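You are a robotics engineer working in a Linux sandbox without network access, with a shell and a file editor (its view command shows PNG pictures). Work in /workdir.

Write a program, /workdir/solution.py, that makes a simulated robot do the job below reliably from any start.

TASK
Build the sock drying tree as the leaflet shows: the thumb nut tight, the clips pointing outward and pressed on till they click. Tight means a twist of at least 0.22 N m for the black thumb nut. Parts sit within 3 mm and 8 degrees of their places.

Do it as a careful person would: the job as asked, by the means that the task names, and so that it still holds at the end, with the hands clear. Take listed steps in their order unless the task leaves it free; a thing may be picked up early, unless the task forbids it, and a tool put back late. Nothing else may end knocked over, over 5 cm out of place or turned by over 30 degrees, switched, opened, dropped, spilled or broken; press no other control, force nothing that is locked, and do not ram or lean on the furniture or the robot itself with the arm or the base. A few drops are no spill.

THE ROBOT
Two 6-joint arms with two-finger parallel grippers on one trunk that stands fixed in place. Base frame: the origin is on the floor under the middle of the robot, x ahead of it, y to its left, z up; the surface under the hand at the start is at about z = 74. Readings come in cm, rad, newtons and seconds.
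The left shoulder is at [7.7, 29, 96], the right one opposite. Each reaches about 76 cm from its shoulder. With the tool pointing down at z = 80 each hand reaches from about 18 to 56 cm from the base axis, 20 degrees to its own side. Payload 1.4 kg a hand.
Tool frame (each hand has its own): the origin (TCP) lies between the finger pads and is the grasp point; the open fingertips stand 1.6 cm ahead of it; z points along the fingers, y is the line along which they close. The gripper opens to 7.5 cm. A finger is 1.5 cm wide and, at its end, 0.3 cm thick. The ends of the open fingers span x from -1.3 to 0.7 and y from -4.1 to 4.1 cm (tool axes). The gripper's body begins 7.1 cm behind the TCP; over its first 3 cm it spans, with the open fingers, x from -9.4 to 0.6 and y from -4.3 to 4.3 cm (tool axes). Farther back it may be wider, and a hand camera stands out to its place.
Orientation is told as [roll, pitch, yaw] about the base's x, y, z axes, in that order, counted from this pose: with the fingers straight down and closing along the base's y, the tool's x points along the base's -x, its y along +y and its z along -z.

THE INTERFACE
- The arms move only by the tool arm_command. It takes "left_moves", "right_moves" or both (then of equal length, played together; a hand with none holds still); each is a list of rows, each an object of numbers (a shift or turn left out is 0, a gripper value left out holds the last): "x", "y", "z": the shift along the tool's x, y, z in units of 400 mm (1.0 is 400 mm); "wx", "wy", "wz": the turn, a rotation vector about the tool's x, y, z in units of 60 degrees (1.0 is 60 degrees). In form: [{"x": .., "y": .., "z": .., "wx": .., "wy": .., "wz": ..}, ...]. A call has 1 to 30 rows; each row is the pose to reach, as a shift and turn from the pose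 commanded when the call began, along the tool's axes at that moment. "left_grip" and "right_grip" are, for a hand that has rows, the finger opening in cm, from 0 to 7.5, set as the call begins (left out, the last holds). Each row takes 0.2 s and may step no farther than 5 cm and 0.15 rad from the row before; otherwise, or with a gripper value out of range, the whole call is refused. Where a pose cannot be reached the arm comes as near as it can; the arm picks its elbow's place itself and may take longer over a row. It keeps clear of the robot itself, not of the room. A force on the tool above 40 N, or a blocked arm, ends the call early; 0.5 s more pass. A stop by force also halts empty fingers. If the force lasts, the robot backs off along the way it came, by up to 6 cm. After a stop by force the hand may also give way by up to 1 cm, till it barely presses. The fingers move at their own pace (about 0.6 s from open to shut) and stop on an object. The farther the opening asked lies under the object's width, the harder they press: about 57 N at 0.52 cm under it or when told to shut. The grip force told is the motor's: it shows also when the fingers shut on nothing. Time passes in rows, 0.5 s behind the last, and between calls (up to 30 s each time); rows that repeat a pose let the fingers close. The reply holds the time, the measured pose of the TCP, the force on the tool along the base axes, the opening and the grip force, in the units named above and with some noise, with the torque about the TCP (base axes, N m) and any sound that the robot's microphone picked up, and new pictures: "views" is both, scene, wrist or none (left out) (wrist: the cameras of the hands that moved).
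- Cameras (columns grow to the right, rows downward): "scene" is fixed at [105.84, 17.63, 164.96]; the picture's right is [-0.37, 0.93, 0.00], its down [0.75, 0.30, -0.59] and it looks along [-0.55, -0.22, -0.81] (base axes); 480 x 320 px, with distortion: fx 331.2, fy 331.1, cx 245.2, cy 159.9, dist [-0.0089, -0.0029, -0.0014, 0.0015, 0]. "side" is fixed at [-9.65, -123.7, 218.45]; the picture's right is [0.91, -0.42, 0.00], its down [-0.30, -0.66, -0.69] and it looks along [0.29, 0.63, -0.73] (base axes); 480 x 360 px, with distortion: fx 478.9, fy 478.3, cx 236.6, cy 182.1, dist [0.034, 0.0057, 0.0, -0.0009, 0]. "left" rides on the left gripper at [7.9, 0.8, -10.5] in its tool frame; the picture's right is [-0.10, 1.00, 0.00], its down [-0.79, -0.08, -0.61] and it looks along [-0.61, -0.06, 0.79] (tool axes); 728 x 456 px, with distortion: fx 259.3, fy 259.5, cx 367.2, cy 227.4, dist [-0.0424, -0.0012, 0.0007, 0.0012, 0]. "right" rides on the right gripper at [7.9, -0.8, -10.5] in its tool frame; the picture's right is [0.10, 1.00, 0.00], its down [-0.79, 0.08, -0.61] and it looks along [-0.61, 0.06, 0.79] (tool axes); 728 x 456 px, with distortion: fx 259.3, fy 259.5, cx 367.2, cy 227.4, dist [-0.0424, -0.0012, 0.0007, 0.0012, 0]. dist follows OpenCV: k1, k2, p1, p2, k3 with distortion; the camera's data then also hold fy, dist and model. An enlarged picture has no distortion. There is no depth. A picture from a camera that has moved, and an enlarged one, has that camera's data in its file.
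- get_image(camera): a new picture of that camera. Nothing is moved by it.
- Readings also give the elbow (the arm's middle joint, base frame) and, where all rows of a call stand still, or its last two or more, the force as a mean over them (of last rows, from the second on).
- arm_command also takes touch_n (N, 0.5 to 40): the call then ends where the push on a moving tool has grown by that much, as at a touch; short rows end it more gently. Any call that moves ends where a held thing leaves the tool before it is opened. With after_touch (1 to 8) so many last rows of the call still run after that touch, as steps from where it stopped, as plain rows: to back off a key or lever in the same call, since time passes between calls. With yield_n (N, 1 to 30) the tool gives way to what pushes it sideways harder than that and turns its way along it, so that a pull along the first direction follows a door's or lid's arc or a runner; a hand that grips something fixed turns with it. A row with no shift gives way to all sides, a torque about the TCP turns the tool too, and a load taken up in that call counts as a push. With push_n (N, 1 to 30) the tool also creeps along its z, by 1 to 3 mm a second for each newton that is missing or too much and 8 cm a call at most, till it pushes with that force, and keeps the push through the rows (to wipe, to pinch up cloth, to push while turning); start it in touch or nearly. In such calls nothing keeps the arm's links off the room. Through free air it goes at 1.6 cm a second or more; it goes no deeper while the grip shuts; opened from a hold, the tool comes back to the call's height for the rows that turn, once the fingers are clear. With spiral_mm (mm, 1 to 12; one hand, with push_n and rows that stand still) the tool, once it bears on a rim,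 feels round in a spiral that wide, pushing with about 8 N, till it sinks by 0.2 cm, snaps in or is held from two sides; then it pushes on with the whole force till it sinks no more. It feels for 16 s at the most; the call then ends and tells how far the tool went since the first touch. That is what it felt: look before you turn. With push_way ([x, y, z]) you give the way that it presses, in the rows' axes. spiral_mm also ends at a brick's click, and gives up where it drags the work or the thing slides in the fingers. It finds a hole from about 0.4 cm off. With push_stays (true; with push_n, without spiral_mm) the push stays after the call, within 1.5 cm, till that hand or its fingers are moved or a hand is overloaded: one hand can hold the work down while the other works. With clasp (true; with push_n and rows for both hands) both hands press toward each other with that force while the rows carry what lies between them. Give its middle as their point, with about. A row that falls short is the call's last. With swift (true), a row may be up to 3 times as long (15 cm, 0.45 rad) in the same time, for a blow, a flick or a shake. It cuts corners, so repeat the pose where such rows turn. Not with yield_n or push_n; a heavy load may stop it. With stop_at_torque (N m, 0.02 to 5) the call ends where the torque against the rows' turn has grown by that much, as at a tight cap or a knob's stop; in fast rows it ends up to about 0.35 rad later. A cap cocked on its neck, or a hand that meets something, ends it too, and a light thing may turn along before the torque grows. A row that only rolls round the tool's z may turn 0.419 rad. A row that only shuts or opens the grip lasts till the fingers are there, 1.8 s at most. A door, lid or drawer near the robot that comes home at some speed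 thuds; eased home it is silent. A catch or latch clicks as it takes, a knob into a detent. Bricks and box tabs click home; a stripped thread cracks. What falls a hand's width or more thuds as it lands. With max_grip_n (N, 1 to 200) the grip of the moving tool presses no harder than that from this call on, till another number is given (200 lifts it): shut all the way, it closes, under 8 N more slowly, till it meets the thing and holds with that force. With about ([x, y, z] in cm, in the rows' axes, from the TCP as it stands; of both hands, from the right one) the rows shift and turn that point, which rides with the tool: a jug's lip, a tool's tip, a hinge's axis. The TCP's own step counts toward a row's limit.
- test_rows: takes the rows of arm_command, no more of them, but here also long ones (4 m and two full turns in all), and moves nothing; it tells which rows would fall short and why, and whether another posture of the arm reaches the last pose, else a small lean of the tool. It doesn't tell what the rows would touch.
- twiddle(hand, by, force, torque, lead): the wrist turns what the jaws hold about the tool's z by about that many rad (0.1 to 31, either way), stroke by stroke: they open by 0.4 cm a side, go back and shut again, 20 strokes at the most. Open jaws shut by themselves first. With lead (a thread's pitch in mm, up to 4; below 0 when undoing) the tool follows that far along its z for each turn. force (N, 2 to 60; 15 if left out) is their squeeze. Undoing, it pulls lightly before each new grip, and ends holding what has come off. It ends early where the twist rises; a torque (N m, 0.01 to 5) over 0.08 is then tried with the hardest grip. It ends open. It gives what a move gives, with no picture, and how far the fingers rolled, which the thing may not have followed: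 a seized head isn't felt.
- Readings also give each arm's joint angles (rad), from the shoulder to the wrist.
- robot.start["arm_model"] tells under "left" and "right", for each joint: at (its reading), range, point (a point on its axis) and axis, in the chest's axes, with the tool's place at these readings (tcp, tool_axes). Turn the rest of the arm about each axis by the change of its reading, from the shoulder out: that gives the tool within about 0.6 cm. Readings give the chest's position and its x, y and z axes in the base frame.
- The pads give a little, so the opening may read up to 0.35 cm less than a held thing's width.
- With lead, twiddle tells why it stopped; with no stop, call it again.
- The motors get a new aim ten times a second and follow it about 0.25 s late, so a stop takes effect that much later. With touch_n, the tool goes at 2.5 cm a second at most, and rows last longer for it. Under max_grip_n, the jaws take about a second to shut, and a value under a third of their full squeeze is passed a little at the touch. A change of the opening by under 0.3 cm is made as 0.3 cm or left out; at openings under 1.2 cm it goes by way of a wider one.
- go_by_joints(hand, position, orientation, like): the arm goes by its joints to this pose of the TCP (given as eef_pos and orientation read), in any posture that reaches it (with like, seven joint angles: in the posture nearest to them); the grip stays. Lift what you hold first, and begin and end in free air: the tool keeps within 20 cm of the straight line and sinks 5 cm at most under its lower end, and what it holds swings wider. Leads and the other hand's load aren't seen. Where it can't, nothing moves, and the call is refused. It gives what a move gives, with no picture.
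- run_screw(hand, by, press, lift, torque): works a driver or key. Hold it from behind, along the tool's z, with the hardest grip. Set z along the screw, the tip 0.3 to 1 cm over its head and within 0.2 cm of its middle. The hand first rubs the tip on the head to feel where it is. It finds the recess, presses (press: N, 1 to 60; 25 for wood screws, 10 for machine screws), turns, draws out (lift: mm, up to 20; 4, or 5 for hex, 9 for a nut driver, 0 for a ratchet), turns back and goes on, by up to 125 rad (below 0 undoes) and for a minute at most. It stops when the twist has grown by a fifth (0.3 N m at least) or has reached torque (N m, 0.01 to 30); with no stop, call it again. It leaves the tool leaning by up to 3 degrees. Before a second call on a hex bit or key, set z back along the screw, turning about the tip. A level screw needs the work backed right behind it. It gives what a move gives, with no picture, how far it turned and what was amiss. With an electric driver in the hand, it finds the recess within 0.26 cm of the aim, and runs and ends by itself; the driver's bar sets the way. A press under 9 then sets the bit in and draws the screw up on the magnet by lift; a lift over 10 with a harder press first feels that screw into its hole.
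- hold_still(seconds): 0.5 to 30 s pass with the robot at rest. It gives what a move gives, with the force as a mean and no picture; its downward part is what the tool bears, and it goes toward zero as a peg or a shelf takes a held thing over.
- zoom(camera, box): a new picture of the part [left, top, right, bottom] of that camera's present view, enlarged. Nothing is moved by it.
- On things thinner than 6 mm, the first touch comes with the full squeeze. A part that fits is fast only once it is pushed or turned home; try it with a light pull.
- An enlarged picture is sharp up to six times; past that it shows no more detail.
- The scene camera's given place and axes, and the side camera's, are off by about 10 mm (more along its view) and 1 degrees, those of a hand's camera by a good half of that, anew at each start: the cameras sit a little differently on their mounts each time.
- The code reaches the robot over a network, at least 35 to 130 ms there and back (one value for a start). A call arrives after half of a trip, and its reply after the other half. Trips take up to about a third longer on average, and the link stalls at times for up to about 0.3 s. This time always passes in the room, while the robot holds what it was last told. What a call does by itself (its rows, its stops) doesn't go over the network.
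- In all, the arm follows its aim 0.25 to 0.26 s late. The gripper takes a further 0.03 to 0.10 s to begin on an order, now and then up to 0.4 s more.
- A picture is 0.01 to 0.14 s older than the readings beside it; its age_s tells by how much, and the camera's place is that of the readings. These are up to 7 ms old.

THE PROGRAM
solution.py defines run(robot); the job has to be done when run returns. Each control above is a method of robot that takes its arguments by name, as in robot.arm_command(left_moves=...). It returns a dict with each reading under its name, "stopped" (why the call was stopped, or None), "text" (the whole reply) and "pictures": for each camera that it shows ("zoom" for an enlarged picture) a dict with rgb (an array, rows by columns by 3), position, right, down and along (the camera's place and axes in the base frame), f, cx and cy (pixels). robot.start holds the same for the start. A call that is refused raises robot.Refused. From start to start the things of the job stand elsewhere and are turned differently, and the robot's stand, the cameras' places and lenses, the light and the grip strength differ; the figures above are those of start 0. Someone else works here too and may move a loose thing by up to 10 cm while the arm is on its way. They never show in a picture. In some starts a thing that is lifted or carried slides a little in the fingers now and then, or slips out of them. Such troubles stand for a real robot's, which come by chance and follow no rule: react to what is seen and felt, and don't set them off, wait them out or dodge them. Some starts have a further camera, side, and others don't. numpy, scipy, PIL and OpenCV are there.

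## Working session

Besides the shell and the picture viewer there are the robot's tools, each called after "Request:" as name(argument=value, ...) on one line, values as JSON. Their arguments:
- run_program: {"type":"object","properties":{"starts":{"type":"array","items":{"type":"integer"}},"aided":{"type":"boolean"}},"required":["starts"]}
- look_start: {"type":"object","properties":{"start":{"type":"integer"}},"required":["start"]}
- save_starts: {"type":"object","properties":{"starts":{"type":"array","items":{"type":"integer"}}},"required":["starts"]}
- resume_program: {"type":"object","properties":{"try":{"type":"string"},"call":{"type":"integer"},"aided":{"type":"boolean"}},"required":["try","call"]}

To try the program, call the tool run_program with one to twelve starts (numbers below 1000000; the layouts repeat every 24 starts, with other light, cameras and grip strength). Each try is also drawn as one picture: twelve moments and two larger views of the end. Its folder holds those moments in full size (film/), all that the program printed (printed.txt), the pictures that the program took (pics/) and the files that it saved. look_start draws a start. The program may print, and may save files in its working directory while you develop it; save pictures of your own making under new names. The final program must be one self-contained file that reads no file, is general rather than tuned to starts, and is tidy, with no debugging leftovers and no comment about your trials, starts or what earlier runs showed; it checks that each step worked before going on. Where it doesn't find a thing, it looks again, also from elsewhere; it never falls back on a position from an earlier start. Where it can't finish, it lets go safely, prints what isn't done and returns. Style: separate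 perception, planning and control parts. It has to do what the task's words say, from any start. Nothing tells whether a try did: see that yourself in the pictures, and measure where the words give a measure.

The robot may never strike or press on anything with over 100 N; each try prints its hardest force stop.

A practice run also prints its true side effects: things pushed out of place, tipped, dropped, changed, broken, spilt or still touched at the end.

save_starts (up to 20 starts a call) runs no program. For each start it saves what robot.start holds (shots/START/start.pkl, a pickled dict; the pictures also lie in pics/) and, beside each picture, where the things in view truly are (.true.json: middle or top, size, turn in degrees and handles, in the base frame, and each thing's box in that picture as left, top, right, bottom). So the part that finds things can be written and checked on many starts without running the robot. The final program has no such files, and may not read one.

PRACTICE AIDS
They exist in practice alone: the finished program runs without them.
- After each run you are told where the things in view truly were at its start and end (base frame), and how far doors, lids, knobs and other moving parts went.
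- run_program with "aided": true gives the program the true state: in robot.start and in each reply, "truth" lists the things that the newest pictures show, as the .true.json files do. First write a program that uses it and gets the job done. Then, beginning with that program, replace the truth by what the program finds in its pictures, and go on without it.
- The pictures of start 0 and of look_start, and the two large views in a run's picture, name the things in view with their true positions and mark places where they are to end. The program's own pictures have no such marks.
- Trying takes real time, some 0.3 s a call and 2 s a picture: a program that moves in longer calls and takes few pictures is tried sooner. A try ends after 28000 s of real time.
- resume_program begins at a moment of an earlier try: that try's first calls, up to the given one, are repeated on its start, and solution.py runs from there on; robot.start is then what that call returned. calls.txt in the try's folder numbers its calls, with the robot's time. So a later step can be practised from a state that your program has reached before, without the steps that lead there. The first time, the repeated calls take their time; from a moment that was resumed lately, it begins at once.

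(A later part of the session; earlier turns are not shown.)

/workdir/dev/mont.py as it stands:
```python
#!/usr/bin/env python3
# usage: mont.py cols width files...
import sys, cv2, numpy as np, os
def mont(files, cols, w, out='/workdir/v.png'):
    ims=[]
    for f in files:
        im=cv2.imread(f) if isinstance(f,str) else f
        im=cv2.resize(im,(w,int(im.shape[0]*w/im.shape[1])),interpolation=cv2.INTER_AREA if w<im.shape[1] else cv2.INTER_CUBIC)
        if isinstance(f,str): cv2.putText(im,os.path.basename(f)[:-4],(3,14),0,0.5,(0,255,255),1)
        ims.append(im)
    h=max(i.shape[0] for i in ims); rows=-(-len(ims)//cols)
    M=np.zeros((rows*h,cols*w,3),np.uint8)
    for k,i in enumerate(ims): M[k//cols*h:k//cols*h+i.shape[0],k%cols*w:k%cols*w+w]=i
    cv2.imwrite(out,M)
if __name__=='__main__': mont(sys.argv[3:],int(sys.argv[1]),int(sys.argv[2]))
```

```bash
cd /workdir; dev/cmp.py runs/012_start0 runs/01[23]_start6; grep -v ' move ' runs/012_start0/dbg/log.txt | cut -c1-200 | head -90
```

```text
105 ## cal left [ 1.45 -0.99  0.56  1.24  0.03  0.16  0.    0.03  0.06  0.41  0.46  0.  ] mount [ 0.36 -0.37  0.28  0.15 -0.15 -0.01] lag [[3.2, 9.8, 6.7, 4.6, 5.2, 5.0], [-3.0, -9.0, -9.5, -1.8, -4.3, -5.9]]
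105 ## cal right [ 2.11 -0.35 -0.91 -1.25 -0.64 -1.5   0.    0.05  0.05  0.41  0.4   0.  ] mount [-0.16 -0.41  0.23  0.58  0.35  0.52] lag [[2.0, 5.9, 3.9, 7.4, 4.6, 5.2], [-2.9, -7.9, -5.7, -5.2, -3.8, -6.3]]
105 ## leaflet (array([ 69.5, -12. ,  74. ]), 6)
105 ## time real 76 cpu 8 sim 59
runs/012_start0 stand(0.1,1.1)x1 drip(1.4,1.3)x3 hub(-0.9,0.9)x4 arm(0.0,0.7)x3 arm(-0.2,1.0)x1 arm(-0.6,1.2)x3 arm(-0.9,1.7)x3 arm(-0.4,0.7)x3 arm(-0.4,1.6)x3 clamp(-0.8,1.4)x7 clip(0.6,0.8)x3 clip(-0.2,1.3)x2 clip(0.6,1.2)x3 clip(0.5,1.4)x3 clip(1.2,1.6)x3 clip(0.4,1.6)x2 | extra [('thumb', array([ 53.16, -30.21]), 5)]
97 ## cal left [-0.88 -0.11 -0.86 -2.21 -0.1  -0.94  0.   -0.01  0.05  0.45  0.47  0.  ] mount [ 0.21 -0.04 -0.45 -0.63 -0.64 -0.42] lag [[2.6, 7.3, 6.0, 3.3, 5.0, 5.4], [-4.4, -7.5, -6.6, -0.2, -6.1, -5.8]]
97 ## cal right [-1.19 -0.55  0.13 -1.57  1.62 -1.87  0.    0.01  0.07  0.4   0.39  0.  ] mount [-0.3   0.51  0.23  0.34 -0.43 -0.06] lag [[1.9, 6.1, 7.4, 2.4, 4.8, 5.8], [-3.0, -9.8, -5.2, -5.2, -4.1, -7.6]]
97 ## leaflet (array([64.5,  2. , 74. ]), -4)
97 ## time real 74 cpu 7 sim 64
runs/012_start6 stand(0.9,-0.6)x1 drip(0.4,-0.4)x3 hub(1.4,-0.3)x4 arm(1.5,-0.6)x3 arm(1.2,-0.3)x3 arm(1.2,-0.4)x3 arm(1.4,-0.5)x3 arm(1.4,-0.8)x3 arm(1.1,-0.7)x3 clamp(1.3,-0.6)x7 clip(0.7,-0.5)x3 clip(0.6,-0.8)x3 clip(0.7,-0.3)x2 clip(0.6,-0.7)x3 clip(0.8,-0.7)x3 clip(1.1,-0.7)x3 | extra [('thumb', array([35.25, -3.17]), 1)]
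   5 fit 1 fingers OK seen 20.9 out 0.99 det 0.99 col 0.89 at [24.25 21.84 98.14] yaw -44.7 tilt 179.4 d [2.99 4.21 2.82] [ 0.24 -0.14  0.15]
   7 fit 2 fingers OK seen 20.9 out 0.98 det 0.98 col 0.67 at [23.97 21.41 97.89] yaw 31.9 tilt 179.3 d [0.01 0.08 0.14] [-0.07 -0.01 -0.15]
   8 glance 3 ['arm', 'arm', 'arm', 'arm', 'clamp collar', 'thumb nut', 'clip', 'clip', 'clip']
   9 fit 4 new clamp collar OK seen 49.0 out 0.98 det 0.89 col 1.00 at [59.64 29.52 73.79] yaw 0.1 tilt 0.4 d [ 5.24  4.09 -2.07] [-0.27 -0.3   0.08]
  10 fit 5 new thumb nut OK seen 17.9 out 0.81 det 0.84 col 1.00 at [ 51.17 -30.31  74.93] yaw 0.3 tilt 0.8 d [-10.49  17.51   9.31] [-0.78  0.05  0.32]
  11 fit 6 new arm OK seen 43.0 out 0.93 det 0.89 col 0.65 at [27.89 17.82 73.94] yaw -54.4 tilt 0.1 d [-47.56  66.89  -0.55] [ -0.11  -0.   179.01]
  12 fit 7 new arm OK seen 43.7 out 0.84 det 0.85 col 0.92 at [28.38 -7.44 73.83] yaw 65.6 tilt 0.3 d [-0.26 -1.14 -1.68] [ 0.01 -0.26 -2.07]
  13 fit 8 new arm OK seen 43.9 out 0.96 det 0.96 col 1.00 at [53.13 23.21 73.99] yaw -107.0 tilt 0.0 d [25.44 81.22 -0.14] [ -0.01   0.02 178.98]
  14 fit 9 new arm OK seen 43.9 out 0.88 det 0.89 col 0.99 at [62.92 11.68 73.97] yaw 97.0 tilt 0.0 d [ 0.42 -0.47 -0.31] [ 0.02  0.04 -3.31]
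  15 fit 10 new clip OK seen 29.3 out 0.76 det 0.79 col 0.99 at [ 31.81 -22.59  73.94] yaw -8.4 tilt 0.1 d [-40.89   6.89  -0.6 ] [   0.02    0.1  -178.23]
  16 fit 11 new clip OK seen 29.2 out 0.85 det 0.84 col 0.99 at [ 46.31 -23.83  73.96] yaw 10.1 tilt 0.1 d [ 0.94  1.06 -0.4 ] [ 0.05  0.04 -1.49]
  17 fit 12 new clip OK seen 29.4 out 0.84 det 0.83 col 1.00 at [ 58.88 -41.89  73.86] yaw -9.4 tilt 0.2 d [-38.92   3.55  -1.43] [  0.31  -0.18 178.89]
  19 glance 13 ['arm', 'arm', 'arm', 'clamp collar', 'clip', 'clip']
  20 fit 14 clamp collar OK seen 48.9 out 0.98 det 0.90 col 0.99 at [59.24 29.99 74.03] yaw -0.8 tilt 0.3 d [ 0.67 -1.5   0.34] [ 0.24 -0.04 -0.93]
  21 fit 15 new arm OK seen 40.6 out 0.91 det 0.92 col 0.97 at [36.44  4.27 73.88] yaw 11.9 tilt 0.1 d [-0.36  0.79 -1.15] [ 0.1  -0.05 -2.19]
  22 fit 16 arm OK seen 43.6 out 0.71 det 0.64 col 0.92 at [53.3  22.92 73.86] yaw -106.8 tilt 0.1 d [ 1.52 -1.43 -1.42] [-0.14 -0.    0.06]
  23 fit 17 new arm OK seen 40.3 out 0.99 det 0.99 col 1.00 at [63.2  38.45 73.98] yaw -12.2 tilt 0.1 d [-77.49  18.12  -0.23] [  0.13  -0.01 178.98]
  24 fit 18 new clip OK seen 30.4 out 0.89 det 0.88 col 0.96 at [ 61.32 -17.23  73.93] yaw 74.1 tilt 0.1 d [ 3.01 -2.07 -0.66] [ 0.07 -0.    3.42]
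  25 fit 19 new clip OK seen 29.2 out 0.87 det 0.89 col 0.97 at [53.24  6.62 73.97] yaw 66.2 tilt 0.0 d [ 1.74 -0.59 -0.25] [ 0.01 -0.02  0.56]
  27 glance 20 ['drip collar', 'arm', 'arm', 'arm', 'clamp collar', 'thumb nut', 'clip', 'clip', 'clip', 'clip', 'clip', 'clip']
  28 fit 21 new drip collar BAD seen 87.8 out 0.42 det 0.32 col 1.00 at [ 51.   -56.93  71.16] yaw -1.7 tilt 2.3 d [ 15.89 -57.95 -28.35] [ 2.2   0.75 -1.72]
  29 fit 22 clamp collar OK seen 49.2 out 0.80 det 0.79 col 0.97 at [59.38 30.72 74.29] yaw -0.2 tilt 0.4 d [0.57 8.05 2.85] [ 0.23 -0.29 -0.25]
  30 fit 23 thumb nut OK seen 17.6 out 0.75 det 0.72 col 1.00 at [ 51.71 -30.67  73.98] yaw 0.3 tilt 0.0 d [ 2.76 -2.63 -0.28] [-0.   -0.01  0.03]
  31 fit 24 arm OK seen 43.9 out 0.74 det 0.71 col 0.91 at [53.32 23.21 73.92] yaw -106.4 tilt 0.1 d [-0.09 -0.51 -0.72] [-0.05 -0.02  0.11]
  32 fit 25 new clip OK seen 30.6 out 0.84 det 0.87 col 0.98 at [ 53.14 -17.18  73.97] yaw -17.1 tilt 0.1 d [-38.88  11.68  -0.28] [  -0.09    0.05 -179.73]
  34 glance 26 ['drip collar', 'hub', 'arm', 'arm', 'arm', 'clamp collar', 'clip']
  35 fit 27 new hub OK seen 144.6 out 0.96 det 0.96 col 1.00 at [39.14 33.95 73.89] yaw 2.9 tilt 0.4 d [ 1.37 -0.65 -1.11] [0.4  0.12 2.92]
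  36 fit 28 new drip collar BAD seen 84.6 out 0.23 det 0.25 col 0.60 at [ 16.51 -62.47  73.79] yaw 0.0 tilt 0.2 d [-5.   -7.89 -2.15] [0.15 0.04 0.01]
  37 fit 29 clamp collar OK seen 48.8 out 0.97 det 0.91 col 0.99 at [58.77 30.33 74.06] yaw 0.3 tilt 0.2 d [-2.68 -0.28  0.59] [-0.02 -0.15  0.23]
  38 fit 30 arm OK seen 41.8 out 0.99 det 0.99 col 1.00 at [27.66 17.79 73.91] yaw -53.7 tilt 0.1 d [ 0.54 -1.09 -0.91] [ 0.06 -0.01  0.34]
  39 fit 31 arm OK seen 43.1 out 0.96 det 0.89 col 0.98 at [28.36 -7.35 74.13] yaw 65.8 tilt 0.3 d [1.13 2.28 1.34] [-0.25 -0.13  0.08]
  41 glance 32 ['hub', 'arm', 'arm', 'arm', 'clip']
  42 fit 33 hub OK seen 143.7 out 0.87 det 0.94 col 1.00 at [39.24 33.46 74.  ] yaw 2.6 tilt 0.1 d [-0.8   0.31 -0.04] [ 0.11 -0.03  0.01]
  43 fit 34 arm OK seen 43.8 out 0.86 det 0.83 col 1.00 at [63.04 11.41 74.06] yaw 97.5 tilt 0.1 d [-0.27  0.91  0.57] [-0.06 -0.02  0.17]
  44 fit 35 arm OK seen 41.9 out 0.84 det 0.82 col 1.00 at [62.64 38.36 74.09] yaw -11.6 tilt 0.2 d [-2.29 -0.57  0.92] [ 0.15 -0.12 -0.05]
  46 glance 36 ['hub', 'arm', 'arm', 'clamp collar']
  47 fit 37 hub OK seen 142.8 out 0.85 det 0.92 col 1.00 at [39.24 33.47 74.02] yaw 2.3 tilt 0.1 d [-0.64  2.6   0.21] [0.1  0.05 0.11]
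  48 fit 38 clamp collar OK seen 48.9 out 0.62 det 0.55 col 0.88 at [58.78 29.59 74.22] yaw 0.2 tilt 0.3 d [-2.1  -0.11  2.2 ] [-0.21 -0.22  0.11]
  49 fit 39 arm OK seen 43.8 out 0.95 det 0.95 col 1.00 at [62.94 10.96 74.06] yaw 97.1 tilt 0.2 d [0.39 0.02 0.63] [-0.16  0.01  0.05]
  51 glance 40 ['arm']
  52 fit 41 arm OK seen 42.1 out 0.91 det 0.92 col 0.72 at [62.5  38.   73.98] yaw -11.9 tilt 0.1 d [-3.5   2.88 -0.18] [-0.08  0.01  0.22]
  56 fit 42 fingers OK seen 20.5 out 0.99 det 0.99 col 0.90 at [ 23.83 -20.96  98.11] yaw 125.1 tilt 179.7 d [-0.56  6.04  2.62] [ 0.25 -0.48  0.22]
  58 fit 43 fingers OK seen 20.9 out 0.98 det 0.98 col 0.76 at [ 23.88 -21.58  97.81] yaw 43.6 tilt 179.3 d [ 0.01 -0.12  0.23] [ 0.17 -0.03  0.23]
  59 glance 44 ['drip collar', 'hub', 'arm', 'arm', 'arm', 'arm', 'arm', 'clamp collar', 'thumb nut', 'thumb nut', 'clip', 'clip']
  60 fit 45 hub OK seen 141.3 out 0.96 det 0.92 col 1.00 at [40.51 32.45 72.86] yaw 1.2 tilt 2.9 d [ 13.03  -6.25 -11.47] [ 0.38  2.84 -0.96]
  61 fit 46 clamp collar OK seen 49.0 out 0.62 det 0.61 col 0.85 at [58.37 29.51 74.47] yaw -1.2 tilt 0.5 d [-5.25 -4.58  4.7 ] [-0.37 -0.37 -1.28]
  62 fit 47 new thumb nut BAD seen 6.7 out 0.27 det 0.27 col 0.25 at [ 38.7  -73.38  74.05] yaw 0.1 tilt 0.0 d [84.53 -5.49  0.54] [-0.02  0.01  0.1 ]
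  63 fit 48 new thumb nut BAD seen 17.8 out 0.18 det 0.16 col 0.29 at [ 43.75 -72.41  73.87] yaw -0.1 tilt 0.1 d [-27.97   2.24  -1.34] [ 0.07 -0.02 -0.08]
  64 fit 49 arm OK seen 42.5 out 0.91 det 0.91 col 0.63 at [28.32 -7.84 74.28] yaw 66.1 tilt 0.4 d [ 0.27 -0.59  2.82] [-0.31  0.13  0.03]
  66 glance 50 ['stand', 'arm', 'thumb nut', 'thumb nut', 'clip', 'clip', 'clip', 'clip']
  67 fit 51 new stand OK seen 65.8 out 0.97 det 0.87 col 1.00 at [44.34 -6.13 74.5 ] yaw -0.6 tilt 0.5 d [-2.   -0.46  5.01] [ 0.42 -0.34 -0.55]
  68 fit 52 thumb nut OK seen 17.1 out 0.60 det 0.58 col 0.89 at [ 52.14 -30.68  74.09] yaw 0.2 tilt 0.1 d [ 0.19 -1.99  0.78] [-0.09 -0.02 -0.1 ]
  69 fit 53 clip OK seen 29.4 out 0.90 det 0.91 col 1.00 at [ 32.22 -22.81  74.02] yaw -7.9 tilt 0.0 d [-1.19  1.1   0.23] [-0.01 -0.01  0.1 ]
  70 fit 54 clip OK seen 30.8 out 0.96 det 0.95 col 0.98 at [53.48  7.66 74.01] yaw 68.4 tilt 0.0 d [-1.32  2.23  0.16] [-0.   -0.02  0.  ]
  72 glance 55 ['drip collar', 'arm', 'arm', 'arm', 'clamp collar', 'thumb nut', 'thumb nut', 'thumb nut', 'thumb nut', 'clip', 'clip', 'clip', 'clip']
  73 fit 56 clamp collar OK seen 49.0 out 1.00 det 0.89 col 0.99 at [58.64 31.3  74.05] yaw 0.0 tilt 0.3 d [-1.27  3.24  0.48] [ 0.17  0.25 -0.05]
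  74 fit 57 new thumb nut BAD seen 18.1 out 0.29 det 0.26 col 0.12 at [59.62 60.46 73.95] yaw 0.0 tilt 0.1 d [ 3.63 12.53 -0.54] [-0.09 -0.06  0.04]
  75 fit 58 new thumb nut BAD seen 18.0 out 0.27 det 0.34 col 0.17 at [58.1  55.73 73.97] yaw -0.0 tilt 0.1 d [-58.38 -39.25  -0.3 ] [-0.06 -0.01 -0.02]
  76 fit 59 new thumb nut BAD seen 18.1 out 0.27 det 0.35 col 0.20 at [64.6  55.84 73.95] yaw -0.1 tilt 0.1 d [-33.89 -35.05  -0.48] [-0.06  0.04 -0.09]
  77 fit 60 clip OK seen 30.8 out 0.85 det 0.89 col 0.98 at [ 60.97 -42.07  73.97] yaw -7.8 tilt 0.0 d [-0.82 -0.34 -0.28] [0.03 0.02 0.02]
  78 fit 61 clip OK seen 31.0 out 0.96 det 0.96 col 0.98 at [ 54.27 -16.77  74.03] yaw -15.2 tilt 0.1 d [-0.78 -0.14  0.35] [-0.11  0.05  0.12]
  80 glance 62 ['stand', 'drip collar', 'drip collar', 'drip collar', 'arm', 'arm', 'thumb nut', 'thumb nut', 'clip', 'clip', 'clip', 'clip', 'clip']
  81 fit 63 new stand BAD seen 63.0 out 0.33 det 0.24 col 0.50 at [18.11 36.38 76.24] yaw -0.6 tilt 2.0 d [ -1.31 163.58  22.43] [ 2.01  0.15 -0.6 ]
  82 fit 64 new drip collar OK seen 85.0 out 0.91 det 0.96 col 0.86 at [ 52.24 -52.87  74.22] yaw 0.0 tilt 0.4 d [-4.8   2.42  2.2 ] [-0.42 -0.06  0.03]
  83 fit 65 new drip collar BAD seen 86.4 out 0.25 det 0.27 col 0.28 at [ 20.99 -20.13  74.3 ] yaw -0.2 tilt 0.4 d [14.78 -8.45  2.99] [ 0.33  0.16 -0.21]
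  84 fit 66 new drip collar BAD seen 84.8 out 0.28 det 0.28 col 0.32 at [17.9  31.68 72.38] yaw 0.4 tilt 1.2 d [  0.61  26.82 -16.21] [-1.23  0.14  0.45]
  85 fit 67 thumb nut BAD seen 17.0 out 0.22 det 0.37 col 0.94 at [ 52.81 -30.45  74.09] yaw 0.5 tilt 0.1 d [-1.52 -1.04  0.87] [0.18 0.1  0.19]
  86 fit 68 arm OK seen 42.8 out 0.94 det 0.95 col 0.98 at [27.85 17.73 74.22] yaw -52.6 tilt 0.2 d [ 1.14 -2.19  2.12] [0.13 0.14 0.04]
  87 fit 69 clip OK seen 29.1 out 0.86 det 0.88 col 0.99 at [ 32.93 -22.86  73.99] yaw -7.4 tilt 0.2 d [ 0.02  1.   -0.07] [-0.15  0.15 -0.09]
  88 fit 70 clip BAD seen 31.0 out 0.42 det 0.38 col 0.62 at [ 59.83 -41.99  74.2 ] yaw -7.5 tilt 0.5 d [-13.26   0.19   2.  ] [ 0.08 -0.51  0.18]
  89 fit 71 clip OK seen 30.6 out 0.77 det 0.82 col 0.99 at [ 47.78 -23.92  74.03] yaw 11.7 tilt 0.2 d [-0.74 -1.03  0.28] [ 0.03 -0.16  0.12]
  91 glance 72 ['thumb nut', 'thumb nut', 'clip', 'clip', 'clip']
  92 fit 73 thumb nut OK seen 16.5 out 0.58 det 0.56 col 0.97 at [ 53.03 -30.3   74.04] yaw 0.3 tilt 0.1 d [-0.51 -0.37  0.35] [-0.03 -0.03  0.02]
  93 fit 74 new thumb nut BAD seen 5.1 out 0.14 det 0.14 col 0.49 at [ 44.57 -74.41  74.  ] yaw 0.0 tilt 0.0 d [ 93.17 -26.51   0.04] [-0.01 -0.    0.02]
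  94 fit 75 clip OK seen 30.7 out 0.82 det 0.78 col 0.97 at [ 54.19 -16.75  74.12] yaw -15.5 tilt 0.3 d [-1.77 -0.1   1.32] [ 0.28 -0.03 -0.35]
  95 fit 76 clip OK seen 29.3 out 0.84 det 0.87 col 0.98 at [ 62.91 -15.99  73.99] yaw 76.4 tilt 0.0 d [-0.28 -0.55 -0.09] [-0.   -0.01 -0.15]
  97 glance 77 ['drip collar', 'thumb nut', 'thumb nut', 'thumb nut', 'clip', 'clip', 'clip']
  98 fit 78 drip collar OK seen 86.8 out 0.64 det 0.66 col 0.70 at [ 52.55 -52.78  74.02] yaw 0.2 tilt 0.1 d [ 0.04 -2.42  0.14] [0.07 0.05 0.16]
  99 fit 79 thumb nut OK seen 16.3 out 0.57 det 0.44 col 0.92 at [ 53.15 -30.23  74.  ] yaw 0.4 tilt 0.1 d [ 0.05 -0.06 -0.09] [-0.02  0.03  0.11]
 100 fit 80 new thumb nut BAD seen 17.8 out 0.27 det 0.35 col 0.54 at [ 57.49 -71.45  74.  ] yaw -0.0 tilt 0.0 d [-115.58  -13.59    0.02] [ 0.    0.   -0.01]
 101 fit 81 clip OK seen 28.8 out 0.91 det 0.93 col 0.97 at [ 47.96 -23.77  73.91] yaw 11.7 tilt 0.0 d [ 0.21  0.36 -0.74] [-0.04 -0.01 -0.12]
 103 glance 82 ['drip collar', 'clip']
 104 fit 83 drip collar OK seen 86.0 out 0.86 det 0.93 col 0.81 at [ 52.46 -52.73  74.08] yaw 0.1 tilt 0.1 d [-1.1  -2.03  0.69] [0.02 0.07 0.1 ]
 105 fit 84 clip OK seen 28.4 out 0.83 det 0.78 col 0.98 at [ 61.07 -41.91  74.05] yaw -7.5 tilt 0.1 d [-2.14  0.29  0.49] [ 0.06 -0.05  0.12]
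 105 ## thing arm [30.39 14.6  74.01] yaw -52.5 tilt 0.0 3 
 105 ## thing arm [30.83 -3.39 74.  ] yaw 67.6 tilt 0.0 3 
 105 ## thing arm [52.05 19.89 74.  ] yaw -104.7 tilt 0.0 3 
 105 ## thing arm [62.8 17.  74. ] yaw 99.4 tilt 0.0 3 
 105 ## thing arm [40.93  5.95 74.  ] yaw 13.4 tilt 0.0 1 
 105 ## thing arm [66.56 39.14 74.  ] yaw -9.5 tilt 0.0 3 
```

```bash
cd /workdir/runs/012_start0/dbg; python3 /workdir/dev/mont.py 3 520 f016.jpg f038.jpg f046.jpg f052.jpg f067.jpg f070.jpg f078.jpg f079.jpg f021.jpg
```

```text
(no output)
```

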